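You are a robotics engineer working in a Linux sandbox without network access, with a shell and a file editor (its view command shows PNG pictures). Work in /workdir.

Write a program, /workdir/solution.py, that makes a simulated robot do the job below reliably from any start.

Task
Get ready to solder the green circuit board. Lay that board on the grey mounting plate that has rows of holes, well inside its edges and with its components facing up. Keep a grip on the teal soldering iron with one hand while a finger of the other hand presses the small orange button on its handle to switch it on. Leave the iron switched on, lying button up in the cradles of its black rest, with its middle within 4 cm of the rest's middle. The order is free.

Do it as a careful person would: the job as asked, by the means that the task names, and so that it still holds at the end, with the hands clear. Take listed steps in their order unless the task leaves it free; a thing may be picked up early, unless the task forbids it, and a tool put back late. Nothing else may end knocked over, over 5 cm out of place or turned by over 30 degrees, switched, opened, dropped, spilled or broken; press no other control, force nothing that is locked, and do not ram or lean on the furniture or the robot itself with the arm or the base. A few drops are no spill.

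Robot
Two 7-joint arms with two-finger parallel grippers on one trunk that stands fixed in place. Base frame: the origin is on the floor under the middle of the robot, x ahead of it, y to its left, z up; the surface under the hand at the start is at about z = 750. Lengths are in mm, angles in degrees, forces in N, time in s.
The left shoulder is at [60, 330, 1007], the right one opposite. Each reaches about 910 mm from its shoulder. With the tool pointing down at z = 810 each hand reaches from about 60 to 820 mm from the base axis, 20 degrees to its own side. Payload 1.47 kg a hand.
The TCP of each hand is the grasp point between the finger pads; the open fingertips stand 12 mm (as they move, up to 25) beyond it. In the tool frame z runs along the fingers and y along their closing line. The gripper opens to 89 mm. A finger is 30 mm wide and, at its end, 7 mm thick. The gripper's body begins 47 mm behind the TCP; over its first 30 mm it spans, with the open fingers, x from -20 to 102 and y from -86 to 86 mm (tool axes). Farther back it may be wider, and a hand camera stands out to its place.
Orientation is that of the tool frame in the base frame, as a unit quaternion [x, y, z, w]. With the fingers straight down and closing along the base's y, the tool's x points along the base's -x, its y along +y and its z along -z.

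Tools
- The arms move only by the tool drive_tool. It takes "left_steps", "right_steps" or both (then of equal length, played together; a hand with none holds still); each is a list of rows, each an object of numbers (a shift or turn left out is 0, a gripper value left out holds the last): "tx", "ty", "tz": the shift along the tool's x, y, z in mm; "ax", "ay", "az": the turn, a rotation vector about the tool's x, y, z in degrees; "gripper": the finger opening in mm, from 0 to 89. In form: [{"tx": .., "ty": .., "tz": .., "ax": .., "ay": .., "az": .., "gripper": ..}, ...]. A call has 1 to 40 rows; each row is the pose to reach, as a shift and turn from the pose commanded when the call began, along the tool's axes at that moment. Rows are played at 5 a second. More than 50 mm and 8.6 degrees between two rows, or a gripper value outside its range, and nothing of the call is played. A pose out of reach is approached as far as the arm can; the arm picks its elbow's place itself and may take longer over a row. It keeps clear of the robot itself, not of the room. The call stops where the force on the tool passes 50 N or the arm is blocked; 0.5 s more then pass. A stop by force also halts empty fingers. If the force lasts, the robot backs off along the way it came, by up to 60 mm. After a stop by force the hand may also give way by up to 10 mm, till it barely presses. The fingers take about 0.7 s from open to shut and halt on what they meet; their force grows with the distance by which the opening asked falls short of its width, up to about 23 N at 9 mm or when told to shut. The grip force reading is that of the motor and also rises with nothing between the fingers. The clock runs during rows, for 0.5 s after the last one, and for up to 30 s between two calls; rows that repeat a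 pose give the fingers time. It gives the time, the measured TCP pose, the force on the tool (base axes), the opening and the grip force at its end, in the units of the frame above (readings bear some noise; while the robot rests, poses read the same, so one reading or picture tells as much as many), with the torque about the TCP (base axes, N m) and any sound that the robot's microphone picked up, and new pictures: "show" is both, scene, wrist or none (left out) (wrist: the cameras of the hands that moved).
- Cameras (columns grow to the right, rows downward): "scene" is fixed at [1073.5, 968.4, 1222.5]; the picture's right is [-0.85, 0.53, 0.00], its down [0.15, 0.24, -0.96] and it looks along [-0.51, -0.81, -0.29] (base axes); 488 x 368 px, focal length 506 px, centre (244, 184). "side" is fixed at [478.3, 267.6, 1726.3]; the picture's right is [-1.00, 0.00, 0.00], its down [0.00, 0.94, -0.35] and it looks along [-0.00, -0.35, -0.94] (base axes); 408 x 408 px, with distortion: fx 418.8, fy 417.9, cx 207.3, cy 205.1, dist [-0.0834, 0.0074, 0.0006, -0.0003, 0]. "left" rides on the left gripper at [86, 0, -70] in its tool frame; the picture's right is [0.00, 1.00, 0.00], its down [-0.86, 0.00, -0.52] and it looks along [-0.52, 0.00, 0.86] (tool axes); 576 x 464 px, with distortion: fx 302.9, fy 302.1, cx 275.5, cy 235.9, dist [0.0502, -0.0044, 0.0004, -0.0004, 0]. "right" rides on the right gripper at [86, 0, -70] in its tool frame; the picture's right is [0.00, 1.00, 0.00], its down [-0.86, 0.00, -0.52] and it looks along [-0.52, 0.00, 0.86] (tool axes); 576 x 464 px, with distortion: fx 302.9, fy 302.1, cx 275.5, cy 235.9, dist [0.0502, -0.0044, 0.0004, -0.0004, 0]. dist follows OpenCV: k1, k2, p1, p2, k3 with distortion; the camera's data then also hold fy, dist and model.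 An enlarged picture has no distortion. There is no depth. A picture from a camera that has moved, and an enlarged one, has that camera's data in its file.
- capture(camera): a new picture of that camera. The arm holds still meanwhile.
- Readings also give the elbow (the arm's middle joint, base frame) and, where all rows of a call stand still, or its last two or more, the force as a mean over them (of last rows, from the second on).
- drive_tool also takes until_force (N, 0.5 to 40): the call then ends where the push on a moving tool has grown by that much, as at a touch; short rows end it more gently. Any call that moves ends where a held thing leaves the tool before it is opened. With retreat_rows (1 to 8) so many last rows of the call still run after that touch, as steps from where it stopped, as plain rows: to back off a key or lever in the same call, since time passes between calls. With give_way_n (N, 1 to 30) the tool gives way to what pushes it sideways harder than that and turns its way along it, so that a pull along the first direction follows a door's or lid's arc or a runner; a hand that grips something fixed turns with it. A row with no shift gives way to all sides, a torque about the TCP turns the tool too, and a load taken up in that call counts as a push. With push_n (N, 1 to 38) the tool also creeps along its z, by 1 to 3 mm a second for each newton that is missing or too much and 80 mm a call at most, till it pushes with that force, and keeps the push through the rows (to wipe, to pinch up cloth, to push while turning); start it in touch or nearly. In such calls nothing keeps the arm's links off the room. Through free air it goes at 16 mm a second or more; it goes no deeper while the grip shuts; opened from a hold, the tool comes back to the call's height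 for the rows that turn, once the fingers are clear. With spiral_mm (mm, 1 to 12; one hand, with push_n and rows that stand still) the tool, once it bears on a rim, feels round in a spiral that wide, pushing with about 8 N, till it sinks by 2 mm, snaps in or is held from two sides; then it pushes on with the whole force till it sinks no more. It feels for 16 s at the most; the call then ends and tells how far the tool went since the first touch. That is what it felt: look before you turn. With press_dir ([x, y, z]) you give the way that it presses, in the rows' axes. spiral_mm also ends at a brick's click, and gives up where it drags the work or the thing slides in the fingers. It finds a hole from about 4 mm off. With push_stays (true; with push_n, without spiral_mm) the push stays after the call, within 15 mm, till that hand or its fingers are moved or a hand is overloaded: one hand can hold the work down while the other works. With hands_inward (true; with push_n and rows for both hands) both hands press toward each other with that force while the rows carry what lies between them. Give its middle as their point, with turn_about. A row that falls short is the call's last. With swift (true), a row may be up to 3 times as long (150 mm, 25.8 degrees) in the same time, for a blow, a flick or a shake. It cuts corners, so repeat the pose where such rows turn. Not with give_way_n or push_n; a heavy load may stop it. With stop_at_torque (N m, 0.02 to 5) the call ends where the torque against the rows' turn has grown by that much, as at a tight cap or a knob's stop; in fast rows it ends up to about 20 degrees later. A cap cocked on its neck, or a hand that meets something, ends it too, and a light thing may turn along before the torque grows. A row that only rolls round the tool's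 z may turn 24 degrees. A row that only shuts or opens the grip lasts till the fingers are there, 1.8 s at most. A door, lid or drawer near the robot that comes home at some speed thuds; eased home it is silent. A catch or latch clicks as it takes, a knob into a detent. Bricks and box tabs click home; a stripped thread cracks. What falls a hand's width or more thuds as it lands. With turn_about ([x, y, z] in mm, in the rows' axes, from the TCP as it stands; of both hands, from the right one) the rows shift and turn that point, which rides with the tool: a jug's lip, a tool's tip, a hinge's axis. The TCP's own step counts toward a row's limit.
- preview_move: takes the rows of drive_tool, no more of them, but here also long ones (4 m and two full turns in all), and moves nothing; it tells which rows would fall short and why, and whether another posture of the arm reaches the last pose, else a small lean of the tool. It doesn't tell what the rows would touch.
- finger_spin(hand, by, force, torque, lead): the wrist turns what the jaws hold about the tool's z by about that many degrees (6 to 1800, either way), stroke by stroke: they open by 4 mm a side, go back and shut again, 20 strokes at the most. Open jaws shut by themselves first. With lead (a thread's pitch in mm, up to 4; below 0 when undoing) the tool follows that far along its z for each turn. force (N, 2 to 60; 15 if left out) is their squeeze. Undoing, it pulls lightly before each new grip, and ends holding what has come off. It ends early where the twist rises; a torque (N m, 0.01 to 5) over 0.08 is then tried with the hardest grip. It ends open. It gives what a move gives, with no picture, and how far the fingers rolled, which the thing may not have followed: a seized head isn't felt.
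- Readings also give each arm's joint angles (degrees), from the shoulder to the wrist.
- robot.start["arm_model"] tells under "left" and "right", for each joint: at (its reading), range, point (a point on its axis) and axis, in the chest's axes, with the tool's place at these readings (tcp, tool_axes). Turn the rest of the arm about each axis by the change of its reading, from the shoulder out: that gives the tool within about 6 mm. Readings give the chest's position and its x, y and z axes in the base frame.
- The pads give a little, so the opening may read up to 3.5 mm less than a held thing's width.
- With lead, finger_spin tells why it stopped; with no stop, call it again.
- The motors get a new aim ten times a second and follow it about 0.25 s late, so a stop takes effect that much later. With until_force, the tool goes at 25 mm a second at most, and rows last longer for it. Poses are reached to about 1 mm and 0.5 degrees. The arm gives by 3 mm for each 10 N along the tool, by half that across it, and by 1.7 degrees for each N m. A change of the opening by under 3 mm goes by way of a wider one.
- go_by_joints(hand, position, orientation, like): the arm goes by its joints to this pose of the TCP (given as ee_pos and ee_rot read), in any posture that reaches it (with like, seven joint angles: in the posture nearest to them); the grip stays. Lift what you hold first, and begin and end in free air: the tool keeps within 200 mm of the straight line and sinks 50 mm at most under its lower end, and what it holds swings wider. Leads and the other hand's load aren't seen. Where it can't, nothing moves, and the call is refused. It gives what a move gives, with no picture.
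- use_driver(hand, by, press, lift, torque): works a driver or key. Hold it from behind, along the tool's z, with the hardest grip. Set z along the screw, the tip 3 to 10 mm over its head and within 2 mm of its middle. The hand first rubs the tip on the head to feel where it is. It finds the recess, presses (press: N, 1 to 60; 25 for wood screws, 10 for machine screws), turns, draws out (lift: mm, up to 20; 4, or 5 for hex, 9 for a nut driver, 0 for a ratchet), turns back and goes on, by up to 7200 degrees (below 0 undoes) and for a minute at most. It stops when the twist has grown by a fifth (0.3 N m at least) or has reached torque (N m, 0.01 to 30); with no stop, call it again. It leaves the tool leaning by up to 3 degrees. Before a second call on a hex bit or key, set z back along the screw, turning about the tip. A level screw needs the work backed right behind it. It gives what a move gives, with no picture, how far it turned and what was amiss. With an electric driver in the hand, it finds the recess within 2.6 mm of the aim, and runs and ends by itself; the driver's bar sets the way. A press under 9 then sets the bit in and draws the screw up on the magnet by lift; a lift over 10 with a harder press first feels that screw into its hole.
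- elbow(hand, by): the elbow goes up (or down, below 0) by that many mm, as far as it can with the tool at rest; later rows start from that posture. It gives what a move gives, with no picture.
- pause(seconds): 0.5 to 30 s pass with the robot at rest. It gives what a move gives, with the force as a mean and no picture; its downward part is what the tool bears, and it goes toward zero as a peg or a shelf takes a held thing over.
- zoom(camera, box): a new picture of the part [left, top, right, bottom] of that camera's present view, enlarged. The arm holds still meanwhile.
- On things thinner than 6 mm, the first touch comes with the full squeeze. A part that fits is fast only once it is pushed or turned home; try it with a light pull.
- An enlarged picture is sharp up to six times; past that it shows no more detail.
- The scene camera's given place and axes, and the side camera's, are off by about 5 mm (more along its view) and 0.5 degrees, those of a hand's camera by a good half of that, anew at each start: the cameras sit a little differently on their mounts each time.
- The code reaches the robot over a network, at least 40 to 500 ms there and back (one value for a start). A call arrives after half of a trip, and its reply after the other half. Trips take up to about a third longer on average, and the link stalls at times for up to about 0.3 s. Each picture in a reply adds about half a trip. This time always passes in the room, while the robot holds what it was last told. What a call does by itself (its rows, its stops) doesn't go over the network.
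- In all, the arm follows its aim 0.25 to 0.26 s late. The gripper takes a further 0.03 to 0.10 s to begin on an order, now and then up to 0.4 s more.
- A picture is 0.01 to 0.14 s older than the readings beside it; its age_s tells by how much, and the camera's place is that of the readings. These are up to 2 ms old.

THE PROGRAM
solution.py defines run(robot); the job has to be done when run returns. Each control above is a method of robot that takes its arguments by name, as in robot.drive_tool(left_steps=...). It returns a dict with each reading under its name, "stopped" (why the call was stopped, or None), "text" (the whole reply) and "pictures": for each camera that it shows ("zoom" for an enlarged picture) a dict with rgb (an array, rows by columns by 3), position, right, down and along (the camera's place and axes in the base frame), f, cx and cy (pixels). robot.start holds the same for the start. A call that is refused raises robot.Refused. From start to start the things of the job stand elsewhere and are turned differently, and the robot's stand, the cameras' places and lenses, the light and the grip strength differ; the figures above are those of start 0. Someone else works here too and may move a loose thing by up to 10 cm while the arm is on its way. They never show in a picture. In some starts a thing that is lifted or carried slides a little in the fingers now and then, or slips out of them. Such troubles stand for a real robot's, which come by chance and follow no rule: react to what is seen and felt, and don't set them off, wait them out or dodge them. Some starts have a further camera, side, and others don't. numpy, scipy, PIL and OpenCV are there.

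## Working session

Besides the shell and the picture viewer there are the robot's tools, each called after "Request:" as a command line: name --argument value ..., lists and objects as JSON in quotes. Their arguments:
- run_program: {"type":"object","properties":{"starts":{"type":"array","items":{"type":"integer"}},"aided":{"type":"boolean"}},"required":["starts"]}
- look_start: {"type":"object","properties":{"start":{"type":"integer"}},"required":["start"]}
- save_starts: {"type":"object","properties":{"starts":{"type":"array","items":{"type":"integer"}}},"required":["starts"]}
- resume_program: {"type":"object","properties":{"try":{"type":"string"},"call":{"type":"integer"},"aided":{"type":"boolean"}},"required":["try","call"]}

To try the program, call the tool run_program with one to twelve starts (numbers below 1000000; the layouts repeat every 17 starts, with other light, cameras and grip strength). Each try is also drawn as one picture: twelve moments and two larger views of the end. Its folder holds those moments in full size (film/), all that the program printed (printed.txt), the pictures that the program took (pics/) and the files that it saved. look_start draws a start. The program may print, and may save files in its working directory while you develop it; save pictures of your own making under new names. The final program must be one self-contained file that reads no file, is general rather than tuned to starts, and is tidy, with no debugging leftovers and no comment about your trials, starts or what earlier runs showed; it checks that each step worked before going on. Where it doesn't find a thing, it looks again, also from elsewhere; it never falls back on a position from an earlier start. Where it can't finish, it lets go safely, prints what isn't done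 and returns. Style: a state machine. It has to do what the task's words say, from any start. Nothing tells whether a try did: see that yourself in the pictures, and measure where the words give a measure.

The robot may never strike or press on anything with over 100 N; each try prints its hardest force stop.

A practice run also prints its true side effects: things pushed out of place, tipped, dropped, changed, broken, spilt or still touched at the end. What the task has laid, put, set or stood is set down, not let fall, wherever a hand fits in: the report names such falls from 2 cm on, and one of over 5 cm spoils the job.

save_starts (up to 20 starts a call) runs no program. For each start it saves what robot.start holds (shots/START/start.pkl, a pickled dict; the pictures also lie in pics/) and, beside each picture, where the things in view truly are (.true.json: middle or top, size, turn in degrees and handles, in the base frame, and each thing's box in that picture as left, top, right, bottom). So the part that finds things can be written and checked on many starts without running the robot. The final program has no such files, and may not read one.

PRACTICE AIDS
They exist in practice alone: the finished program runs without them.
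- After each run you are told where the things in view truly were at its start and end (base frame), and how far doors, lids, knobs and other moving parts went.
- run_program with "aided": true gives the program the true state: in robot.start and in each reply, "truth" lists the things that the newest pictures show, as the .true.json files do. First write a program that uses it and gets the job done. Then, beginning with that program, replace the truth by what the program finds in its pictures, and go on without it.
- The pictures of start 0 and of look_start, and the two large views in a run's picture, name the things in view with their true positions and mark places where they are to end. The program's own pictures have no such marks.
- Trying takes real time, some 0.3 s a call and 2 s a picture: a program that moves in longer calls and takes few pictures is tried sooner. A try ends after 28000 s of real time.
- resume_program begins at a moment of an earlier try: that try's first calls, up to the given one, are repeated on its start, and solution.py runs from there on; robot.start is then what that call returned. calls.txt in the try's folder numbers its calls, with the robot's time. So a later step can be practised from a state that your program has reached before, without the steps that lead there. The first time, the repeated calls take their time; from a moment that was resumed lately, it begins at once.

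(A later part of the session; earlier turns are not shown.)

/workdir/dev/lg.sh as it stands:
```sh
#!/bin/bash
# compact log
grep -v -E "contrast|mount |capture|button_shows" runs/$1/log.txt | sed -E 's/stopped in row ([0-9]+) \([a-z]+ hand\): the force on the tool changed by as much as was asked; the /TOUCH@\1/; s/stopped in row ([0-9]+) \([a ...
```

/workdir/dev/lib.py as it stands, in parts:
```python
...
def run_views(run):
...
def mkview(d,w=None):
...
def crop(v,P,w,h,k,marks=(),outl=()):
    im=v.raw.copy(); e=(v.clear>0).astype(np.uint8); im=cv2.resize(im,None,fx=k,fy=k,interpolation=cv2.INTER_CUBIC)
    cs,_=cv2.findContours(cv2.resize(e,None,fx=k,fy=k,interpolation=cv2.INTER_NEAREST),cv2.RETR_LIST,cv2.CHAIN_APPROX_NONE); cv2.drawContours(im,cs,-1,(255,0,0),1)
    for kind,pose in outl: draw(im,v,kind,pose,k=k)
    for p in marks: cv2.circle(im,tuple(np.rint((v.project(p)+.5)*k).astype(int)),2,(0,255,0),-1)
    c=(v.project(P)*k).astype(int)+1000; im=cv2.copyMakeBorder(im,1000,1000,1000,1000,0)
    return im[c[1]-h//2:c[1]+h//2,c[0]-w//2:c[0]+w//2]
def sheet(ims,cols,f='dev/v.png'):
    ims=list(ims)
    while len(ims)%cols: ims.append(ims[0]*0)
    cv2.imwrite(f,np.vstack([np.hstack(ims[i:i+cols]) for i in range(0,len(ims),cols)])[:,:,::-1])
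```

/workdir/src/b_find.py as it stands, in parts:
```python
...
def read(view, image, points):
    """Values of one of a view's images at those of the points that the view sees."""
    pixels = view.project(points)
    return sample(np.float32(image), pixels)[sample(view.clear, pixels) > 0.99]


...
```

Request:
run_program --starts '[16,5,8,1]' --aided true

```text
start 16: the program ran to its end; ended at 785 s after 626 calls; force stops 0; side effects: none; picture: runs/017_start16/film.png
truly, at the start (base frame, mm): circuit board middle [501.0, 337.0, 760.0], turned 133.0 degrees; mounting plate top [776.0, 103.0, 766.0], turned -90.0 degrees; soldering iron middle [486.0, -135.0, 759.0], turned -60.0 degrees; iron rest top [658.0, -160.0, 770.0], turned -90.0 degrees; nut middle [525.0, -415.0, 754.0], turned -90.0 degrees; washer middle [570.0, -420.0, 751.0], turned -90.0 degrees; nut middle [535.0, -445.0, 754.0], turned -70.0 degrees; washer middle [590.0, -450.0, 751.0], turned -90.0 degrees; bolt middle [450.0, -420.0, 759.0], turned -10.0 degrees; iron rest middle [670.0, -160.0, 767.0], turned -90.0 degrees; run switch middle [517.0, -511.0, 794.0], turned to -22.0 degrees (shut -22.0, open 22.0); bolt middle [440.0, -455.0, 759.0], turned 7.0 degrees; supply lead middle [720.0, -432.0, 753.0]; supply lead middle [761.0, -417.0, 753.0]; motor test jig middle [535.0, -560.0, 780.0], turned -90.0 degrees; test disc middle [535.0, -600.0, 822.0], turned to -0.0 degrees (shut 0.0, open 360.0)
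truly, at the end (base frame, mm): circuit board middle [783.0, 110.0, 776.0], turned 67.0 degrees; mounting plate top [776.0, 103.0, 766.0], turned -90.0 degrees; soldering iron middle [660.0, -160.0, 779.0], turned -104.0 degrees; iron rest top [658.0, -159.0, 770.0], turned -90.0 degrees; bolt middle [450.0, -420.0, 759.0], turned -10.0 degrees; bolt middle [440.0, -455.0, 759.0], turned 7.0 degrees; run switch middle [517.0, -511.0, 794.0], turned to -22.0 degrees (shut -22.0, open 22.0); nut middle [525.0, -415.0, 754.0], turned -90.0 degrees; nut middle [535.0, -445.0, 754.0], turned -70.0 degrees; washer middle [570.0, -420.0, 751.0], turned -90.0 degrees; test disc middle [535.0, -600.0, 822.0], turned to -0.0 degrees (shut 0.0, open 360.0); motor test jig middle [535.0, -560.0, 780.0], turned -90.0 degrees; washer middle [590.0, -450.0, 751.0], turned -90.0 degrees; supply lead middle [720.0, -432.0, 753.0]; supply lead middle [761.0, -417.0, 753.0]; iron rest middle [670.0, -159.0, 767.0], turned -90.0 degrees
truly, parts that move: run switch turns from -22 (shut) to 22 (open) degrees: -22 at the start, -22 to -22 on the way, -22 at the end; test disc turns from 0 (shut) to 360 (open) degrees: -0 at the start, -0 to -0 on the way, -0 at the end; space key slides from 0 (shut) to 4 (open) mm: -0 at the start, -0 to -0 on the way, -0 at the end; right alt key slides from 0 (shut) to 4 (open) mm: -0 at the start, -0 to -0 on the way, -0 at the end; system key slides from 0 (shut) to 4 (open) mm: -0 at the start, -0 to -0 on the way, -0 at the end; alt key slides from 0 (shut) to 4 (open) mm: -0 at the start, -0 to -0 on the way, -0 at the end; function key slides from 0 (shut) to 4 (open) mm: -0 at the start, -0 to -0 on the way, -0 at the end; ctrl key slides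 from 0 (shut) to 4 (open) mm: -0 at the start, -0 to -0 on the way, -0 at the end
PICK_BOARD: the circuit board isn't where it was
LAY_BOARD: DROP circuit board at [ 23.5 126.2   0. ] yaw 35
LAY_BOARD: DROP circuit board at [ 74.8 109.8   0. ] yaw 64
LAY_BOARD: the circuit board is no longer in the left hand
LAY_IRON: DROP soldering iron at [-76.1  18.5  25. ] yaw 0
SHIFT_IRON: the soldering iron is no longer in the right hand
LAY_IRON: DROP soldering iron at [-44.5   8.5  25. ] yaw 0
SHIFT_IRON: the soldering iron isn't to be seen under the hand
SHIFT_IRON: the soldering iron isn't where it was
SHIFT_IRON: the right hand shut to 32 mm, which isn't the soldering iron
SHIFT_IRON: the soldering iron isn't to be seen under the hand
SHIFT_IRON: there is no way left to get at the soldering iron
SHIFT_IRON: the right hand shut to 25 mm, which isn't the soldering iron
SHIFT_IRON: the soldering iron isn't to be seen under the hand
SHIFT_IRON: the right hand shut to 32 mm, which isn't the soldering iron
SHIFT_IRON: the soldering iron isn't to be seen under the hand
SHIFT_IRON: there is no way left to get at the soldering iron
SHIFT_IRON: the right hand shut to 25 mm, which isn't the soldering iron
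SHIFT_IRON: the soldering iron isn't to be seen under the hand
SHIFT_IRON: the soldering iron isn't to be seen under the hand
SHIFT_IRON: there is no way left to get at the soldering iron
SHIFT_IRON: the right hand shut to 25 mm, which isn't the soldering iron
SHIFT_IRON: the soldering iron isn't to be seen under the hand
SHIFT_IRON: the right hand shut to 32 mm, which isn't the soldering iron
SHIFT_IRON: the soldering iron isn't to be seen under the hand
SHIFT_IRON: there is no way left to get at the soldering iron
Done: the circuit board lies on the mounting plate with its components up
Not done: the soldering iron lies switched on in its rest

start 5: the program ran to its end; ended at 496 s after 282 calls; force stops 0; side effects: none; picture: runs/017_start5/film.png
truly, at the start (base frame, mm): circuit board middle [504.0, 350.0, 760.0], turned -173.0 degrees; mounting plate top [726.0, 153.0, 766.0], turned -90.0 degrees; soldering iron middle [534.0, 170.0, 759.0], turned 9.0 degrees; soldering iron button middle [543.0, 111.0, 769.0], slid to -0.0 (shut 0.0, open 2.0); iron rest top [608.0, -110.0, 770.0], turned -90.0 degrees; iron rest middle [620.0, -110.0, 767.0], turned -90.0 degrees; nut middle [475.0, -365.0, 754.0], turned -90.0 degrees; bolt middle [400.0, -370.0, 759.0], turned -10.0 degrees; washer middle [520.0, -370.0, 751.0], turned -90.0 degrees; nut middle [485.0, -395.0, 754.0], turned -70.0 degrees; bolt middle [390.0, -405.0, 759.0], turned 7.0 degrees; washer middle [540.0, -400.0, 751.0], turned -90.0 degrees; barrel plug middle [793.0, -53.0, 755.0], turned -100.0 degrees; supply lead middle [670.0, -381.0, 753.0]
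truly, at the end (base frame, mm): circuit board middle [727.0, 154.0, 776.0], turned -105.0 degrees; mounting plate top [726.0, 153.0, 766.0], turned -90.0 degrees; soldering iron middle [630.0, -110.0, 779.0], turned -90.0 degrees; soldering iron button middle [571.0, -110.0, 789.0], slid to -0.0 (shut 0.0, open 2.0); iron rest top [608.0, -110.0, 770.0], turned -90.0 degrees; run switch middle [467.0, -461.0, 794.0], turned to -22.0 degrees (shut -22.0, open 22.0); bolt middle [390.0, -405.0, 759.0], turned 7.0 degrees; bolt middle [400.0, -370.0, 759.0], turned -10.0 degrees; test disc middle [485.0, -550.0, 822.0], turned to -0.0 degrees (shut 0.0, open 360.0); nut middle [475.0, -365.0, 754.0], turned -90.0 degrees; nut middle [485.0, -395.0, 754.0], turned -70.0 degrees; motor test jig middle [485.0, -510.0, 780.0], turned -90.0 degrees; washer middle [520.0, -370.0, 751.0], turned -90.0 degrees; washer middle [540.0, -400.0, 751.0], turned -90.0 degrees; supply lead middle [670.0, -381.0, 753.0]; supply lead middle [712.0, -366.0, 753.0]
truly, parts that move: soldering iron button slides from 0 (shut) to 2 (open) mm: -0 at the start, -0 to -0 on the way, -0 at the end; test disc turns from 0 (shut) to 360 (open) degrees: -0 at the start, -0 to -0 on the way, -0 at the end; space key slides from 0 (shut) to 4 (open) mm: -0 at the start, -0 to -0 on the way, -0 at the end; alt key slides from 0 (shut) to 4 (open) mm: -0 at the start, -0 to -0 on the way, -0 at the end; right alt key slides from 0 (shut) to 4 (open) mm: -0 at the start, -0 to -0 on the way, -0 at the end; function key slides from 0 (shut) to 4 (open) mm: -0 at the start, -0 to -0 on the way, -0 at the end; system key slides from 0 (shut) to 4 (open) mm: -0 at the start, -0 to -0 on the way, -0 at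 the end; menu key slides from 0 (shut) to 4 (open) mm: -0 at the start, -0 to -0 on the way, -0 at the end
LAY_BOARD: DROP circuit board at [ 47.  107.7  -0. ] yaw -103
LAY_BOARD: DROP circuit board at [111.7 109.8   0. ] yaw -66
LAY_IRON: DROP soldering iron at [-65.9  15.4  25. ] yaw -5
LAY_IRON: DROP soldering iron at [-47.4   9.6  25. ] yaw -5
SHIFT_IRON: DROP soldering iron at [-71.4  16.6  35.7] yaw -10
Done: the circuit board lies on the mounting plate with its components up
Done: the soldering iron lies switched on in its rest

start 8: the program ran to its end; ended at 796 s after 590 calls; force stops 0; side effects: none; picture: runs/017_start8/film.png
truly, at the start (base frame, mm): circuit board middle [469.0, 340.0, 760.0], turned 144.0 degrees; mounting plate top [676.0, 103.0, 766.0], turned -90.0 degrees; soldering iron middle [384.0, 102.0, 759.0], turned -77.0 degrees; soldering iron button middle [327.0, 89.0, 769.0], slid to -0.0 (shut 0.0, open 2.0); iron rest top [558.0, -160.0, 770.0], turned -90.0 degrees; iron rest middle [570.0, -160.0, 767.0], turned -90.0 degrees; upper door latch middle [779.0, -265.0, 934.0], turned to 0.0 degrees (shut 0.0, open 90.0); mounting plate middle [676.0, 103.0, 758.0], turned -90.0 degrees; tissue middle [689.0, 470.0, 750.0]; phone middle [709.0, 459.0, 754.0], turned -81.0 degrees; barrel plug middle [743.0, -103.0, 755.0], turned -100.0 degrees; nut middle [425.0, -415.0, 754.0], turned -90.0 degrees; washer middle [470.0, -420.0, 751.0], turned -90.0 degrees; bolt middle [350.0, -420.0, 759.0], turned -10.0 degrees; crumpled tissue middle [678.0, 547.0, 764.0]; nut middle [435.0, -445.0, 754.0], turned -70.0 degrees
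truly, at the end (base frame, mm): circuit board middle [675.0, 103.0, 776.0], turned 159.0 degrees; mounting plate top [676.0, 103.0, 766.0], turned -90.0 degrees; soldering iron middle [544.0, -160.0, 793.0], turned -72.0 degrees; soldering iron button middle [486.0, -166.0, 779.0], slid to -0.0 (shut 0.0, open 2.0); iron rest top [561.0, -159.0, 770.0], turned -90.0 degrees; run switch middle [417.0, -511.0, 794.0], turned to -22.0 degrees (shut -22.0, open 22.0); nut middle [425.0, -415.0, 754.0], turned -90.0 degrees; nut middle [435.0, -445.0, 754.0], turned -70.0 degrees; bolt middle [350.0, -420.0, 759.0], turned -10.0 degrees; washer middle [470.0, -420.0, 751.0], turned -90.0 degrees; bolt middle [340.0, -455.0, 759.0], turned 7.0 degrees; washer middle [490.0, -450.0, 751.0], turned -90.0 degrees; test disc middle [435.0, -600.0, 822.0], turned to -0.0 degrees (shut 0.0, open 360.0); motor test jig middle [435.0, -560.0, 780.0], turned -90.0 degrees; supply lead middle [620.0, -431.0, 753.0]; supply lead middle [662.0, -416.0, 753.0]
truly, parts that move: soldering iron button slides from 0 (shut) to 2 (open) mm: -0 at the start, -0 to -0 on the way, -0 at the end; upper door latch turns from 0 (shut) to 90 (open) degrees: 0 at the start, 0 to 0 on the way, 0 at the end; space key slides from 0 (shut) to 4 (open) mm: -0 at the start, -0 to -0 on the way, -0 at the end; alt key slides from 0 (shut) to 4 (open) mm: -0 at the start, -0 to -0 on the way, -0 at the end; right alt key slides from 0 (shut) to 4 (open) mm: -0 at the start, -0 to -0 on the way, -0 at the end; system key slides from 0 (shut) to 4 (open) mm: -0 at the start, -0 to -0 on the way, -0 at the end; menu key slides from 0 (shut) to 4 (open) mm: -0 at the start, -0 to -0 on the way, -0 at the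 end; comma key slides from 0 (shut) to 4 (open) mm: -0 at the start, -0 to -0 on the way, -0 at the end
LAY_BOARD: DROP circuit board at [ 46.7 130.6   0. ] yaw 77
PICK_BOARD: there is no way left to get at the circuit board
PICK_BOARD: there is no way left to get at the circuit board
LAY_BOARD: DROP circuit board at [ 40.5 129.8  -0. ] yaw 62
LAY_IRON: DROP soldering iron at [-55.9   8.1  25. ] yaw 0
SHIFT_IRON: the soldering iron isn't to be seen under the hand
SHIFT_IRON: the soldering iron isn't where it was
SHIFT_IRON: the right hand shut to 25 mm, which isn't the soldering iron
SHIFT_IRON: there is no way left to get at the soldering iron
SHIFT_IRON: the soldering iron isn't to be seen under the hand
SHIFT_IRON: the soldering iron isn't where it was
SHIFT_IRON: there is no way left to get at the soldering iron
SHIFT_IRON: the soldering iron isn't to be seen under the hand
SHIFT_IRON: the soldering iron isn't where it was
SHIFT_IRON: the soldering iron isn't where it was
SHIFT_IRON: there is no way left to get at the soldering iron
SHIFT_IRON: the soldering iron isn't to be seen under the hand
SHIFT_IRON: the soldering iron isn't where it was
SHIFT_IRON: there is no way left to get at the soldering iron
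SHIFT_IRON: the right hand shut to 0 mm, which isn't the soldering iron
SHIFT_IRON: the soldering iron isn't to be seen under the hand
SHIFT_IRON: the right hand shut to 7 mm, which isn't the soldering iron
SHIFT_IRON: the soldering iron isn't where it was
SHIFT_IRON: there is no way left to get at the soldering iron
SHIFT_IRON: the soldering iron isn't to be seen under the hand
SHIFT_IRON: the soldering iron isn't where it was
SHIFT_IRON: the soldering iron isn't to be seen under the hand
SHIFT_IRON: the right hand shut to 0 mm, which isn't the soldering iron
SHIFT_IRON: there is no way left to get at the soldering iron
Done: the circuit board lies on the mounting plate with its components up
Not done: the soldering iron lies switched on in its rest

start 1: the program ran to its end; ended at 1000 s after 674 calls; force stops 0; side effects: none; picture: runs/017_start1/film.png
truly, at the start (base frame, mm): circuit board middle [509.0, 345.0, 760.0], turned -120.0 degrees; mounting plate top [676.0, 153.0, 766.0], turned -90.0 degrees; soldering iron middle [428.0, 107.0, 759.0], turned 153.0 degrees; soldering iron button middle [454.0, 160.0, 769.0], slid to -0.0 (shut 0.0, open 2.0); iron rest top [558.0, -110.0, 770.0], turned -90.0 degrees; iron rest middle [570.0, -110.0, 767.0], turned -90.0 degrees; nut middle [425.0, -365.0, 754.0], turned -90.0 degrees; washer middle [470.0, -370.0, 751.0], turned -90.0 degrees; upper door latch middle [779.0, -215.0, 934.0], turned to 0.0 degrees (shut 0.0, open 90.0); bolt middle [350.0, -370.0, 759.0], turned -10.0 degrees; nut middle [435.0, -395.0, 754.0], turned -70.0 degrees; washer middle [490.0, -400.0, 751.0], turned -90.0 degrees; barrel plug middle [743.0, -53.0, 755.0], turned -100.0 degrees; mounting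 plate middle [676.0, 153.0, 758.0], turned -90.0 degrees; bolt middle [340.0, -405.0, 759.0], turned 7.0 degrees; supply lead middle [620.0, -381.0, 753.0]
truly, at the end (base frame, mm): circuit board middle [674.0, 155.0, 776.0], turned 164.0 degrees; mounting plate top [676.0, 153.0, 766.0], turned -90.0 degrees; soldering iron middle [585.0, -108.0, 779.0], turned -91.0 degrees; soldering iron button middle [526.0, -108.0, 789.0], slid to -0.0 (shut 0.0, open 2.0); iron rest top [565.0, -107.0, 770.0], turned -90.0 degrees; run switch middle [417.0, -461.0, 794.0], turned to -22.0 degrees (shut -22.0, open 22.0); test disc middle [435.0, -550.0, 822.0], turned to -0.0 degrees (shut 0.0, open 360.0); nut middle [435.0, -395.0, 754.0], turned -70.0 degrees; nut middle [425.0, -365.0, 754.0], turned -90.0 degrees; bolt middle [350.0, -370.0, 759.0], turned -10.0 degrees; bolt middle [340.0, -405.0, 759.0], turned 7.0 degrees; motor test jig middle [435.0, -510.0, 780.0], turned -90.0 degrees; washer middle [470.0, -370.0, 751.0], turned -90.0 degrees; washer middle [490.0, -400.0, 751.0], turned -90.0 degrees; supply lead middle [620.0, -381.0, 753.0]; supply lead middle [662.0, -366.0, 753.0]
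truly, parts that move: soldering iron button slides from 0 (shut) to 2 (open) mm: -0 at the start, -0 to -0 on the way, -0 at the end; upper door latch turns from 0 (shut) to 90 (open) degrees: 0 at the start, 0 to 0 on the way, 0 at the end; space key slides from 0 (shut) to 4 (open) mm: -0 at the start, -0 to -0 on the way, -0 at the end; right alt key slides from 0 (shut) to 4 (open) mm: -0 at the start, -0 to -0 on the way, -0 at the end; alt key slides from 0 (shut) to 4 (open) mm: -0 at the start, -0 to -0 on the way, -0 at the end; function key slides from 0 (shut) to 4 (open) mm: -0 at the start, -0 to -0 on the way, -0 at the end; ctrl key slides from 0 (shut) to 4 (open) mm: -0 at the start, -0 to -0 on the way, -0 at the end; letter n key slides from 0 (shut) to 4 (open) mm: -0 at the start, -0 to -0 on the way, -0 at the end
PICK_BOARD: the circuit board is no longer in the left hand
LAY_BOARD: DROP circuit board at [105.4 120.8  -0. ] yaw -135
LAY_BOARD: DROP circuit board at [118.9 108.5  -0. ] yaw -137
PICK_BOARD: the circuit board isn't to be seen under the hand
LAY_BOARD: the circuit board is no longer in the left hand
LAY_IRON: the soldering iron is no longer in the right hand
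SWITCH_ON: the soldering iron is no longer in the right hand
LAY_IRON: DROP soldering iron at [-69.2  12.4  25. ] yaw -17
SHIFT_IRON: the soldering iron isn't to be seen under the hand
SHIFT_IRON: the right hand shut to 25 mm, which isn't the soldering iron
SHIFT_IRON: the right hand shut to 25 mm, which isn't the soldering iron
SHIFT_IRON: the right hand shut to 12 mm, which isn't the soldering iron
SHIFT_IRON: the right hand shut to 12 mm, which isn't the soldering iron
SHIFT_IRON: the right hand shut to 25 mm, which isn't the soldering iron
SHIFT_IRON: the soldering iron isn't to be seen under the hand
SHIFT_IRON: the soldering iron isn't to be seen under the hand
SHIFT_IRON: the right hand shut to 0 mm, which isn't the soldering iron
SHIFT_IRON: there is no way left to get at the soldering iron
SHIFT_IRON: the soldering iron isn't to be seen under the hand
SHIFT_IRON: the right hand shut to 22 mm, which isn't the soldering iron
SHIFT_IRON: the soldering iron isn't to be seen under the hand
SHIFT_IRON: the soldering iron is no longer in the right hand
PICK_IRON: the soldering iron is no longer in the right hand
LAY_IRON: DROP soldering iron at [-65.7   1.3  25. ] yaw 0
Done: the circuit board lies on the mounting plate with its components up
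Done: the soldering iron lies switched on in its rest
```

```bash
cd /workdir && bash dev/lg.sh 017_start16 170 | awk '/DROP soldering iron at \[-44/{f=1} f' | head -120
```

```text
!! LAY_IRON: DROP soldering iron at [-44.5 8.5 25. ] yaw 0
== RECOVER
 #239 t=366 right n=3 [651.3, -151.4, 860.2] w=88.7 
== CHECK_IRON
 #241 t=368 right n=10 [605.2, -177.4, 859.7] w=88.7 
 fit rest flat m=0.93 sp=0.3 [ 669.9 -160.2 754. ] [-0.1 0. -0. ] err [-0.1 -0.2 -0. ] -0.1 truetilt 0
 #244 t=370 right n=4 [567.9, -169.5, 912.1] w=88.7 
 fit iron flat m=0.48 sp=0.6 [ 622.3 -159.1 779. ] [-1.4 0. -0. ] err [-2.2 -1.6 -4. ] 5.6 truetilt 42
 fit iron loose m=0.97 sp=3.6 [ 625.6 -160.6 787.5] [ -1.3 7.5 -27. ] err [ 1.1 -2.7 4.5] 5.7 truetilt 42
 fit iron loose m=0.97 sp=3.4 [ 625.5 -160.6 787.3] [ -1.3 7.3 -28.7] err [ 1.1 -2.7 4.3] 5.7 truetilt 42
 #247 t=372 right n=3 [568.1, -178.3, 896.9] w=88.7 
 #250 t=375 right n=11 [602.0, -215.2, 956.6] w=88.7 
 #253 t=380 right n=21 [576.3, -127.8, 957.3] w=88.7 
== SHIFT_IRON
 #256 t=383 right n=12 [649.7, -160.6, 877.1] w=88.7 
 fit iron flat m=0.48 sp=0.5 [ 624.2 -159.2 779. ] [-2. 0. 0.] err [-0.4 -1.4 -4. ] 5.0 truetilt 42
 fit iron loose m=0.83 sp=1.8 [ 631.8 -160.7 797.5] [-1.9 -1.9 3.4] err [ 7.4 -2. 14.5] 5.1 truetilt 42
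 fit iron loose m=0.89 sp=1.8 [ 632.2 -160.9 798.3] [-1.6 -2.2 2.7] err [ 7.7 -2.2 15.3] 5.4 truetilt 42
 fit iron flat m=0.48 sp=0.5 [ 624.3 -159.2 779. ] [-2. 0. 0.] err [-0.3 -1.4 -4. ] 5.0 truetilt 42
 fit iron loose m=0.84 sp=1.8 [ 631.9 -160.7 797.6] [-1.8 -2.1 3. ] err [ 7.5 -2. 14.6] 5.2 truetilt 42
 fit iron loose m=0.84 sp=1.8 [ 632.2 -160.7 798.4] [-1.9 -2.2 3.6] err [ 7.7 -2. 15.4] 5.1 truetilt 42
 fit iron flat m=0.68 sp=0.5 [ 629.6 -160.5 793. ] [-2.2 0. -0. ] err [ 5.1 -2.1 10. ] 4.8 truetilt 42
 fit iron loose m=0.86 sp=1.8 [ 632.1 -160.9 798.6] [-1.7 -1.5 2.7] err [ 7.7 -2.2 15.6] 5.3 truetilt 42
 fit iron loose m=0.85 sp=1.8 [ 632.3 -160.8 798.5] [-1.8 -2.3 3.3] err [ 7.9 -2.1 15.5] 5.2 truetilt 42
 fit iron flat m=0.56 sp=0.6 [ 616.5 -157.5 759. ] [-2. 0. 0.] err [ -8.2 -0.7 -24. ] 5.0 truetilt 42
 fit iron loose m=0.94 sp=3.0 [ 625.5 -160.7 785.6] [-1.4 8. 28. ] err [ 1.1 -2.8 2.6] 5.6 truetilt 42
 fit iron loose m=0.94 sp=2.5 [ 624.3 -160.7 782.9] [-1.3 10. 39.5] err [-0.1 -3. -0.1] 5.7 truetilt 42
 fit iron flat m=0.33 sp=2.2 [ 548.5 -155.1 759. ] [-1.8 0. -0. ] err [-76. -6.7 -24. ] 5.2 truetilt 42
 fit iron loose m=0.55 sp=6.2 [ 561.8 -155. 751.4] [ -3. -15.6 0. ] err [-62.8 -4.9 -31.6] 4.0 truetilt 42
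 fit iron loose m=0.56 sp=6.4 [ 562.2 -154.9 750.5] [ -3. -15.1 1.7] err [-62.4 -4.7 -32.5] 4.0 truetilt 42
 fit iron flat m=0.29 sp=1.2 [ 568.3 -157.3 779. ] [-1.7 0. 0. ] err [-56.1 -6.4 -4. ] 5.3 truetilt 42
 fit iron loose m=0.43 sp=7.7 [ 586.2 -160.1 805.3] [-1.4 -0.3 -0.4] err [-38. -7. 22.3] 5.6 truetilt 42
 fit iron loose m=0.42 sp=7.8 [ 586. -160.1 807.2] [-1.4 2.3 -1. ] err [-38.2 -7. 24.2] 5.6 truetilt 42
 fit iron flat m=0.28 sp=1.2 [ 586.1 -158.9 793. ] [-2. -0. 0.] err [-38.2 -5.8 10. ] 5.0 truetilt 42
 fit iron loose m=0.51 sp=6.0 [ 602.6 -160.3 806.2] [-1.5 6.4 2.2] err [-21.7 -5.2 23.2] 5.5 truetilt 42
 fit iron loose m=0.57 sp=5.2 [ 611.9 -160.6 805.9] [-1.5 10. 1.3] err [-12.4 -4.3 22.9] 5.5 truetilt 42
 #258 t=385 right n=3 [648.4, -160.6, 824.1] w=39.8 
 fit iron flat m=0.47 sp=0.6 [ 623.9 -158.9 779. ] [-2.4 0. 0. ] err [-0.7 -1.2 -4. ] 4.6 truetilt 42
 fit iron loose m=0.62 sp=1.1 [ 629.4 -160.1 791. ] [-2. 3.1 4.8] err [ 4.9 -1.8 8. ] 5.0 truetilt 42
 fit iron loose m=0.61 sp=1.1 [ 629.5 -160.2 791.7] [-1.9 4. 5.8] err [ 5. -1.8 8.7] 5.1 truetilt 42
 fit iron flat m=0.47 sp=0.6 [ 610.5 -156.3 759. ] [177.6 -0. -0. ] err [-14.3 -0.3 -24. ] 4.6 truetilt 42
 fit iron loose m=0.64 sp=2.6 [ 630.2 -159.2 783.2] [176.8 7.7 -5.4] err [ 5.6 -0.8 0.2] 3.8 truetilt 42
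 fit iron loose m=0.62 sp=1.6 [ 629.4 -159.7 787.5] [177.5 1.5 -6.1] err [ 4.8 -1.3 4.5] 4.5 truetilt 42
 fit iron flat m=0.41 sp=0.5 [ 634.6 -159.4 779. ] [177.5 -0. -0. ] err [ 9.9 -0.4 -4. ] 4.5 truetilt 42
 fit iron loose m=0.55 sp=3.9 [ 637.6 -160.4 788. ] [178.2 -5.3 -11.2] err [13. -1.1 5. ] 5.2 truetilt 42
 fit iron loose m=0.75 sp=2.4 [ 635.5 -160.7 786.5] [178.7 -10.8 -21.2] err [11.1 -1.6 3.5] 5.7 truetilt 42
 fit iron flat m=0.48 sp=3.7 [ 639.3 -161. 793. ] [177.6 -0. 0. ] err [14.8 -1.5 10. ] 4.6 truetilt 42
 fit iron loose m=0.71 sp=2.3 [ 640.6 -160.9 792.2] [178.8 -9. -4.9] err [16.1 -1.2 9.2] 5.8 truetilt 42
 fit iron loose m=0.71 sp=1.6 [ 638.8 -160.7 792.3] [178.7 -8.1 -7. ] err [14.3 -1.2 9.3] 5.7 truetilt 42
 fit iron flat m=0.57 sp=2.1 [ 546.1 -153.6 759. ] [-2.4 -0. 0. ] err [-78.5 -5.4 -24. ] 4.6 truetilt 42
 fit iron loose m=0.45 sp=12.2 [ 561.6 -155.4 762.4] [ -2.1 2.1 -12.2] err [-63. -5.3 -20.6] 4.9 truetilt 42
 fit iron loose m=0.46 sp=13.0 [ 573.3 -155.9 763.6] [ -2. 5.1 -10.3] err [-51.3 -4.4 -19.4] 5.0 truetilt 42
 fit iron flat m=0.37 sp=3.5 [ 578.2 -157.1 779. ] [-2.1 0. 0. ] err [-46.3 -5. -4. ] 4.9 truetilt 42
 fit iron loose m=0.44 sp=9.6 [ 595.8 -157.5 778.5] [-2.1 2.8 3.8] err [-28.7 -3.3 -4.5] 4.9 truetilt 42
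 fit iron loose m=0.52 sp=2.4 [ 619.2 -159.4 789.7] [-2.3 1.1 7.6] err [-5.3 -2.3 6.7] 4.7 truetilt 42
 fit iron flat m=0.39 sp=2.2 [ 598.6 -161. 793. ] [-0.5 -0. 0. ] err [-25.6 -6.4 10. ] 6.5 truetilt 42
 fit iron loose m=0.47 sp=4.3 [ 608. -160.4 799.7] [-1.3 8.9 1.9] err [-16.3 -4.6 16.7] 5.7 truetilt 42
 fit iron loose m=0.55 sp=3.0 [ 619.7 -160.4 798.2] [-1.3 11.7 5.8] err [-4.7 -3.2 15.2] 5.7 truetilt 42
!! SHIFT_IRON: the soldering iron isn't to be seen under the hand
== RECOVER
 #260 t=387 right n=3 [648.3, -160.5, 860.9] w=39.8 
== CHECK_IRON
 #262 t=390 right n=10 [605.1, -178.1, 860.3] w=89.0 
 fit rest flat m=0.93 sp=0.3 [ 669.9 -160.4 754. ] [-0. 0. -0.] err [-0.1 -0.4 -0. ] -0.0 truetilt 0
 #265 t=391 right n=3 [566.4, -177.5, 892.8] w=89.0 
 fit iron flat m=0.48 sp=0.5 [ 625.8 -159.1 779. ] [-1.8 -0. -0. ] err [ 1.2 -1.2 -4. ] 5.2 truetilt 42
 fit iron loose m=0.96 sp=3.0 [ 625.7 -160.5 787. ] [-1.3 7.7 24.3] err [ 1.2 -2.5 4. ] 5.7 truetilt 42
 fit iron loose m=0.97 sp=2.8 [ 625.6 -160.5 786.9] [-1.3 7.3 25.7] err [ 1.2 -2.6 3.9] 5.7 truetilt 42
 #268 t=393 right n=3 [567.6, -178.3, 896.6] w=89.0 
 #271 t=396 right n=11 [602.4, -215.5, 956.3] w=89.0 
 #274 t=401 right n=21 [576.6, -127.6, 956.8] w=89.0 
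== SHIFT_IRON
 #277 t=404 right n=12 [663.2, -161.7, 874.3] w=89.0 
 fit iron flat m=0.48 sp=0.6 [ 623.9 -158.9 779. ] [-2. 0. 0.] err [-0.7 -1.2 -4. ] 5.0 truetilt 42
 fit iron loose m=0.80 sp=1.8 [ 633.3 -160.5 797.8] [-1.9 -1.4 2.3] err [ 8.8 -1.6 14.8] 5.1 truetilt 42
 fit iron loose m=0.80 sp=1.9 [ 633.5 -160.5 798. ] [-1.9 -1.5 2.5] err [ 9. -1.6 15. ] 5.1 truetilt 42
 fit iron flat m=0.43 sp=0.6 [ 623.8 -159.7 779. ] [-3.6 -0. -0. ] err [-0.7 -2. -4. ] 3.4 truetilt 42
 fit iron loose m=0.78 sp=1.8 [ 633.2 -160.5 797.7] [-1.9 -1.3 2.4] err [ 8.7 -1.6 14.7] 5.1 truetilt 42
 fit iron loose m=0.79 sp=1.9 [ 633.5 -160.5 798. ] [-1.9 -1.5 2.4] err [ 9. -1.6 15. ] 5.1 truetilt 42
 fit iron flat m=0.68 sp=0.5 [ 630.6 -160.2 793. ] [-2. -0. -0.] err [ 6.1 -1.7 10. ] 5.0 truetilt 42
 fit iron loose m=0.81 sp=1.9 [ 633.5 -160.5 798.2] [-1.9 -1.6 2.6] err [ 9. -1.6 15.2] 5.1 truetilt 42
 fit iron loose m=0.81 sp=1.9 [ 633.6 -160.5 798.3] [-1.9 -1.6 2.8] err [ 9.1 -1.6 15.3] 5.1 truetilt 42
 fit iron flat m=0.54 sp=0.7 [ 614.1 -157. 759. ] [-2. 0. 0.] err [-10.7 -0.5 -24. ] 5.0 truetilt 42
 fit iron loose m=0.78 sp=1.8 [ 632.8 -160.5 797. ] [-1.9 -1.1 1.7] err [ 8.3 -1.7 14. ] 5.1 truetilt 42
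 fit iron loose m=0.81 sp=1.9 [ 633.4 -160.5 798.2] [-1.9 -1.6 2.4] err [ 9. -1.7 15.2] 5.1 truetilt 42
 fit iron flat m=0.38 sp=1.5 [ 552.5 -154.9 759. ] [-1.8 0. -0. ] err [-72.1 -6. -24. ] 5.2 truetilt 42
 fit iron loose m=0.58 sp=3.4 [ 599.9 -158.8 790.4] [ -3.1 -16.1 1.7] err [-24.6 -4.1 7.4] 3.9 truetilt 42
 fit iron loose m=0.61 sp=3.0 [ 608.2 -159.2 794.7] [ -3. -14.7 4.8] err [-16.3 -3.5 11.7] 4.0 truetilt 42
 fit iron flat m=0.32 sp=1.4 [ 574.3 -157.2 779. ] [-1.9 0. -0. ] err [-50.2 -5.6 -4. ] 5.1 truetilt 42
 fit iron loose m=0.51 sp=6.0 [ 604.7 -160.3 805.5] [-1.3 5.3 0.6] err [-19.6 -4.9 22.5] 5.7 truetilt 42
 fit iron loose m=0.57 sp=5.3 [ 613.4 -160.5 805.9] [-1.3 9.4 1.2] err [-11. -4.1 22.9] 5.7 truetilt 42
 fit iron flat m=0.40 sp=1.3 [ 600.2 -159.1 793. ] [-2.2 -0. -0. ] err [-24.2 -4.3 10. ] 4.8 truetilt 42
 fit iron loose m=0.57 sp=5.0 [ 615.2 -160.5 805. ] [-1.3 8.2 1.4] err [-9.2 -3.9 22. ] 5.7 truetilt 42
 fit iron loose m=0.63 sp=4.3 [ 625.1 -160.7 804. ] [-1.2 10.2 1. ] err [ 0.7 -2.9 21. ] 5.8 truetilt 42
 #279 t=406 right n=3 [668.2, -162.4, 845.0] w=40.6 
 fit iron flat m=0.47 sp=0.6 [ 623.9 -158.9 779. ] [-2.2 0. 0. ] err [-0.7 -1.2 -4. ] 4.8 truetilt 42
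 fit iron loose m=0.76 sp=1.6 [ 632.3 -160.5 796. ] [-2.1 0.5 5.1] err [ 7.8 -1.8 13. ] 4.9 truetilt 42
 fit iron loose m=0.76 sp=1.6 [ 632.5 -160.6 796.3] [-2.1 -0.1 4.5] err [ 8.1 -1.8 13.3] 4.9 truetilt 42
 fit iron flat m=0.44 sp=0.6 [ 623.8 -162.1 779. ] [-0.7 0. -0. ] err [-0.5 -4.4 -4. ] 6.3 truetilt 42
 fit iron loose m=0.77 sp=1.6 [ 632.4 -160.6 796.5] [-2. 0.8 4.1] err [ 7.9 -1.9 13.5] 5.0 truetilt 42
 fit iron loose m=0.76 sp=1.6 [ 632.5 -160.5 796.2] [-2.1 0.1 4.7] err [ 8.1 -1.8 13.2] 4.9 truetilt 42
 fit iron flat m=0.69 sp=0.4 [ 630.9 -160.5 793. ] [-2.2 -0. -0. ] err [ 6.4 -2. 10. ] 4.8 truetilt 42
 fit iron loose m=0.76 sp=1.6 [ 632.5 -160.5 796.3] [-2.1 0.2 4.8] err [ 8.1 -1.8 13.3] 4.9 truetilt 42
 fit iron loose m=0.75 sp=1.6 [ 632.7 -160.6 796.1] [-2.1 -0.3 4.1] err [ 8.2 -1.8 13.1] 4.9 truetilt 42
 fit iron flat m=0.27 sp=0.7 [ 613.6 -160.7 759. ] [ 3. -0. -0.] err [-10.7 -4.2 -24. ] 10.0 truetilt 42
 fit iron loose m=0.90 sp=2.3 [ 625.4 -160.6 784.7] [ -1.2 8.3 -27.9] err [ 1. -2.7 1.7] 5.8 truetilt 42
 fit iron loose m=0.94 sp=1.7 [ 623.2 -160.5 782.5] [ -1.2 10.4 -45.9] err [-1.2 -2.8 -0.5] 5.8 truetilt 42
 fit iron flat m=0.40 sp=2.0 [ 549.1 -154.2 759. ] [-1.9 0. -0. ] err [-75.6 -5.6 -24. ] 5.1 truetilt 42
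 fit iron loose m=0.50 sp=5.9 [ 563.3 -154.5 756.7] [-2.2 -1.8 -2.4] err [-61.4 -4.2 -26.3] 4.8 truetilt 42
 fit iron loose m=0.58 sp=2.7 [ 609.2 -159.3 789.8] [-3. -7.7 1.5] err [-15.3 -3.4 6.8] 4.0 truetilt 42
 fit iron flat m=0.33 sp=2.9 [ 573.9 -157. 779. ] [-1.9 0. 0. ] err [-50.5 -5.4 -4. ] 5.1 truetilt 42
 fit iron loose m=0.51 sp=5.8 [ 604.4 -160.6 804.1] [-1.2 7.4 0.3] err [-19.9 -5.2 21.1] 5.8 truetilt 42
 fit iron loose m=0.56 sp=4.7 [ 613. -160.8 804.3] [-1.2 12. 0.2] err [-11.3 -4.4 21.3] 5.8 truetilt 42
 fit iron flat m=0.38 sp=1.6 [ 597.8 -159.2 793. ] [-2.4 -0. -0. ] err [-26.6 -4.7 10. ] 4.6 truetilt 42
 fit iron loose m=0.55 sp=4.7 [ 612.3 -160.7 803.6] [-1.2 10.5 0.4] err [-12. -4.4 20.6] 5.8 truetilt 42
 fit iron loose m=0.62 sp=3.8 [ 623.9 -161. 802.1] [-1.1 12.2 0.4] err [-0.5 -3.3 19.1] 5.9 truetilt 42
!! SHIFT_IRON: the soldering iron isn't where it was
== RECOVER
== CHECK_IRON
 #282 t=409 right n=8 [605.2, -178.3, 860.0] w=88.6 
```

```bash
cd /workdir && python3 dev/t10.py 017_start16 017_start8 017_start1 017_start5 | grep -v board
```

```text
017_start16 242 soldering iron tilt 42 err [ 1.4  0.4 -1.5] [-1.  9.  0.] [759.0, 806.0]
017_start16 245 soldering iron tilt 42 err [ 0.7  0.6 -0. ] [-1.  7.  0.] [759.0, 806.0]
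017_start16 248 soldering iron tilt 42 err [ 0.5  0.7 -0.4] [-1.  7.  0.] [759.0, 806.0]
017_start16 251 soldering iron tilt 42 err [0.4 0.3 0.7] [-1.  6. -0.] [759.0, 806.0]
017_start16 307 soldering iron tilt 46 err [ 1.2  0.  -1.6] [-2. 14.  0.] [749.0, 811.0]
017_start16 310 soldering iron tilt 46 err [1.1 0.4 0.1] [-2. 12.  0.] [749.0, 811.0]
017_start16 313 soldering iron tilt 46 err [0.7 0.4 0.1] [-2. 13.  0.] [749.0, 811.0]
017_start16 316 soldering iron tilt 46 err [ 0.2 -0.7  0.6] [-2. 11.  0.] [749.0, 811.0]
017_start16 472 soldering iron tilt 46 err [ 0.8  0.2 -1. ] [-2. 14. -0.] [749.0, 810.0]
017_start16 475 soldering iron tilt 46 err [ 0.4  0.3 -0.2] [-2. 13. -0.] [749.0, 810.0]
017_start16 478 soldering iron tilt 46 err [ 0.1  0.4 -0. ] [-2. 13.  0.] [749.0, 810.0]
017_start16 481 soldering iron tilt 46 err [-0.3 -0.6  0.8] [-2. 11.  0.] [749.0, 810.0]
017_start16 547 soldering iron tilt 46 err [ 1.1  0.1 -0.1] [-2. 14.  0.] [748.0, 810.0]
017_start16 550 soldering iron tilt 46 err [0.8 0.4 0.9] [-2. 13.  0.] [748.0, 810.0]
017_start16 553 soldering iron tilt 46 err [0.9 0.6 1.2] [-2. 14.  0.] [748.0, 810.0]
017_start16 556 soldering iron tilt 46 err [ 0.4 -0.1  1.8] [-2. 11.  0.] [748.0, 810.0]
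017_start16 589 soldering iron tilt 46 err [ 1.7 -0.3 -0.1] [-2. 14.  0.] [748.0, 810.0]
017_start16 592 soldering iron tilt 46 err [ 1.  -0.1  1. ] [-2. 13.  0.] [748.0, 810.0]
017_start16 595 soldering iron tilt 46 err [ 0.7 -0.3  0.7] [-2. 13. -0.] [748.0, 810.0]
017_start16 598 soldering iron tilt 46 err [ 0.6 -0.7  1.3] [-2. 12.  0.] [748.0, 810.0]
017_start8 100 soldering iron tilt 49 err [-0.5 -0.2 -7.2] [ -3. -18.   0.] [750.0, 839.0]
017_start8 103 soldering iron tilt 49 err [ 1.2 -0.4 -6.7] [ -4. -17.   0.] [750.0, 839.0]
017_start8 106 soldering iron tilt 49 err [ 1.2  0.2 -7.3] [ -3. -17.   0.] [750.0, 839.0]
017_start8 109 soldering iron tilt 49 err [  1.6  -2.1 -11.5] [ -4. -14.   0.] [750.0, 839.0]
017_start8 166 soldering iron tilt 49 err [ 3.4  0.3 14.8] [ -3. -26.   0.] [750.0, 839.0]
017_start8 169 soldering iron tilt 49 err [ 1.9 -1.  -6.9] [ -3. -17.  -0.] [750.0, 839.0]
017_start8 172 soldering iron tilt 49 err [ 2.  -1.1 -6.9] [ -3. -17.   0.] [750.0, 839.0]
017_start8 175 soldering iron tilt 49 err [  2.4  -3.2 -10.7] [ -4. -14.   0.] [750.0, 839.0]
017_start8 399 soldering iron tilt 48 err [ 0.2 -0.5 -4.1] [ -1. -17.   0.] [750.0, 835.0]
017_start8 402 soldering iron tilt 48 err [ 1.3 -0.7 -8.6] [ -1. -15.  -0.] [750.0, 835.0]
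017_start8 405 soldering iron tilt 48 err [ 1.4 -0.5 -5.3] [ -1. -17.   0.] [750.0, 835.0]
017_start8 408 soldering iron tilt 48 err [  2.   -2.7 -11.1] [ -2. -13.   0.] [750.0, 835.0]
017_start8 447 soldering iron tilt 49 err [ 0.1 -0.  -6.6] [ -1. -17.  -0.] [750.0, 836.0]
017_start8 450 soldering iron tilt 49 err [ 2.3  0.2 -8.1] [ -1. -15.  -0.] [750.0, 836.0]
017_start8 453 soldering iron tilt 49 err [ 2.3  0.1 -7.4] [ -1. -15.   0.] [750.0, 836.0]
017_start8 456 soldering iron tilt 49 err [  2.6  -2.4 -12. ] [ -2. -13.   0.] [750.0, 836.0]
017_start1 151 soldering iron tilt 5 err [-2.7  1.6 -8. ] [-53.  -0.  -0.] [750.0, 784.0]
017_start1 154 soldering iron tilt 5 err [ 0.6 -0.5 -8. ] [-53.   0.  -0.] [750.0, 784.0]
017_start1 157 soldering iron tilt 5 err [ 1.8 -2.  -8. ] [-53.  -0.  -0.] [750.0, 784.0]
017_start1 160 soldering iron tilt 5 err [ 0.   3.1 -8. ] [-52.  -0.   0.] [750.0, 784.0]
017_start1 201 soldering iron tilt 51 err [ 4.4  0.4 15.7] [ -0. -21.   0.] [750.0, 824.0]
017_start1 204 soldering iron tilt 51 err [  2.4  -0.8 -11.1] [-1. -9.  0.] [750.0, 824.0]
017_start1 208 soldering iron tilt 51 err [ 2.4 -0.2 -7.6] [ -0. -11.  -0.] [750.0, 824.0]
017_start1 211 soldering iron tilt 51 err [ 2.5 -0.2 -8. ] [ -0. -11.  -0.] [750.0, 824.0]
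017_start1 249 soldering iron tilt 47 err [ 3.2  1.4 14.6] [  0. -21.  -0.] [750.0, 824.0]
017_start1 252 soldering iron tilt 47 err [ 1.6  0.7 -7.3] [  0. -11.   0.] [750.0, 824.0]
017_start1 255 soldering iron tilt 47 err [ 1.5  0.8 -7.7] [  0. -11.   0.] [750.0, 824.0]
017_start1 258 soldering iron tilt 47 err [ 1.1 -0.3 -7.8] [ -0. -10.   0.] [750.0, 824.0]
017_start1 273 soldering iron tilt 48 err [ 4.6  0.5 16.8] [  0. -22.   0.] [750.0, 824.0]
017_start1 276 soldering iron tilt 48 err [ 2.7  0.2 -7.4] [  1. -11.   0.] [750.0, 824.0]
017_start1 279 soldering iron tilt 48 err [ 2.7  0.1 -7.8] [  0. -11.   0.] [750.0, 824.0]
017_start1 282 soldering iron tilt 48 err [ 1.8 -1.1 -7.5] [ -0. -10.   0.] [750.0, 824.0]
017_start1 300 soldering iron tilt 47 err [-0.4 -0.2 -8.4] [  0. -13.   0.] [750.0, 825.0]
017_start1 303 soldering iron tilt 47 err [ 2.4  0.3 -6.2] [ -0. -12.   0.] [750.0, 825.0]
017_start1 306 soldering iron tilt 47 err [ 2.3 -0.1 -7.4] [ -0. -11.   0.] [750.0, 825.0]
017_start1 309 soldering iron tilt 47 err [ 1.4 -1.  -7.3] [ -1. -11.   0.] [750.0, 825.0]
017_start1 327 soldering iron tilt 47 err [-0.5  0.3 -9.3] [  0. -13.  -0.] [750.0, 826.0]
017_start1 330 soldering iron tilt 47 err [ 2.   0.7 -7.3] [  0. -12.   0.] [750.0, 826.0]
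017_start1 333 soldering iron tilt 47 err [ 2.2  0.5 -8. ] [ -0. -11.   0.] [750.0, 826.0]
017_start1 336 soldering iron tilt 47 err [ 1.4 -0.4 -7.7] [ -1. -11.  -0.] [750.0, 826.0]
017_start1 351 soldering iron tilt 49 err [-1.  -0.1 -8.4] [  0. -13.  -0.] [750.0, 826.0]
017_start1 354 soldering iron tilt 49 err [ 1.8  0.2 -7.4] [  0. -12.   0.] [750.0, 826.0]
017_start1 357 soldering iron tilt 49 err [ 2.1  0.2 -8.4] [  0. -11.   0.] [750.0, 826.0]
017_start1 360 soldering iron tilt 49 err [ 1.5 -0.9 -8. ] [ -0. -11.   0.] [750.0, 826.0]
017_start1 418 soldering iron tilt 47 err [ 3.3  0.6 16.6] [ -2. -22.  -0.] [750.0, 826.0]
017_start1 421 soldering iron tilt 47 err [ 1.5  0.4 -5.8] [ -2. -13.  -0.] [750.0, 826.0]
017_start1 424 soldering iron tilt 47 err [ 1.6  0.4 -7.3] [ -2. -12.  -0.] [750.0, 826.0]
017_start1 427 soldering iron tilt 47 err [ 0.9 -0.6 -7. ] [ -2. -11.   0.] [750.0, 826.0]
017_start1 478 soldering iron tilt 39 err [-0.2  0.4 -5.4] [ -1. -14.  -0.] [750.0, 827.0]
017_start1 481 soldering iron tilt 39 err [ 1.7  0.5 -7.1] [ -2. -12.   0.] [750.0, 827.0]
017_start1 484 soldering iron tilt 39 err [ 1.4  0.6 -5.2] [ -2. -13.   0.] [750.0, 827.0]
017_start1 487 soldering iron tilt 39 err [ 0.4 -0.2 -5.4] [ -2. -13.   0.] [750.0, 827.0]
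017_start1 601 soldering iron tilt 13 err [-2.9 -0.5 -9.3] [ -2. -11.   0.] [750.0, 808.0]
017_start1 604 soldering iron tilt 13 err [  2.4  -0.7 -20. ] [-3.  0.  0.] [750.0, 808.0]
017_start1 607 soldering iron tilt 13 err [  4.4  -1.3 -20. ] [-3. -0.  0.] [750.0, 808.0]
017_start1 610 soldering iron tilt 13 err [  4.3  -1.1 -20. ] [-3. -0.  0.] [750.0, 808.0]
017_start5 224 soldering iron tilt 11 err [ -6.5   0.1 -16. ] [-31.  -0.   0.] [750.0, 799.0]
017_start5 227 soldering iron tilt 11 err [ -0.1  -2.2 -16. ] [-30.   0.   0.] [750.0, 799.0]
017_start5 230 soldering iron tilt 11 err [  2.6  -3.3 -16. ] [-30.  -0.   0.] [750.0, 799.0]
017_start5 233 soldering iron tilt 11 err [-0.6  0.1 -6. ] [-29.  -6.   0.] [750.0, 799.0]
```

```bash
cd /workdir && cat > dev/t11.py <<'EOF'
exec(open('dev/lib.py').read())
ims=[]
for run,ns in (('017_start16',(245,251,257,259)),('017_start16',(310,313,316,591)),('017_start8',(103,106,109,175)),('017_start1',(204,208,211,604))):
    D=run_views(run)
    for n in ns:
        n=min(D,key=lambda k:abs(k-n)); d=D[n]; v=mkview(d)
        t=[t for t in d['truth'] if t['name']=='soldering iron'][0]
        ims.append(crop(v,t['centre'],400,300,1.2))
sheet(ims,4)
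EOF
python3 dev/t11.py
```

```text
(no output)
```

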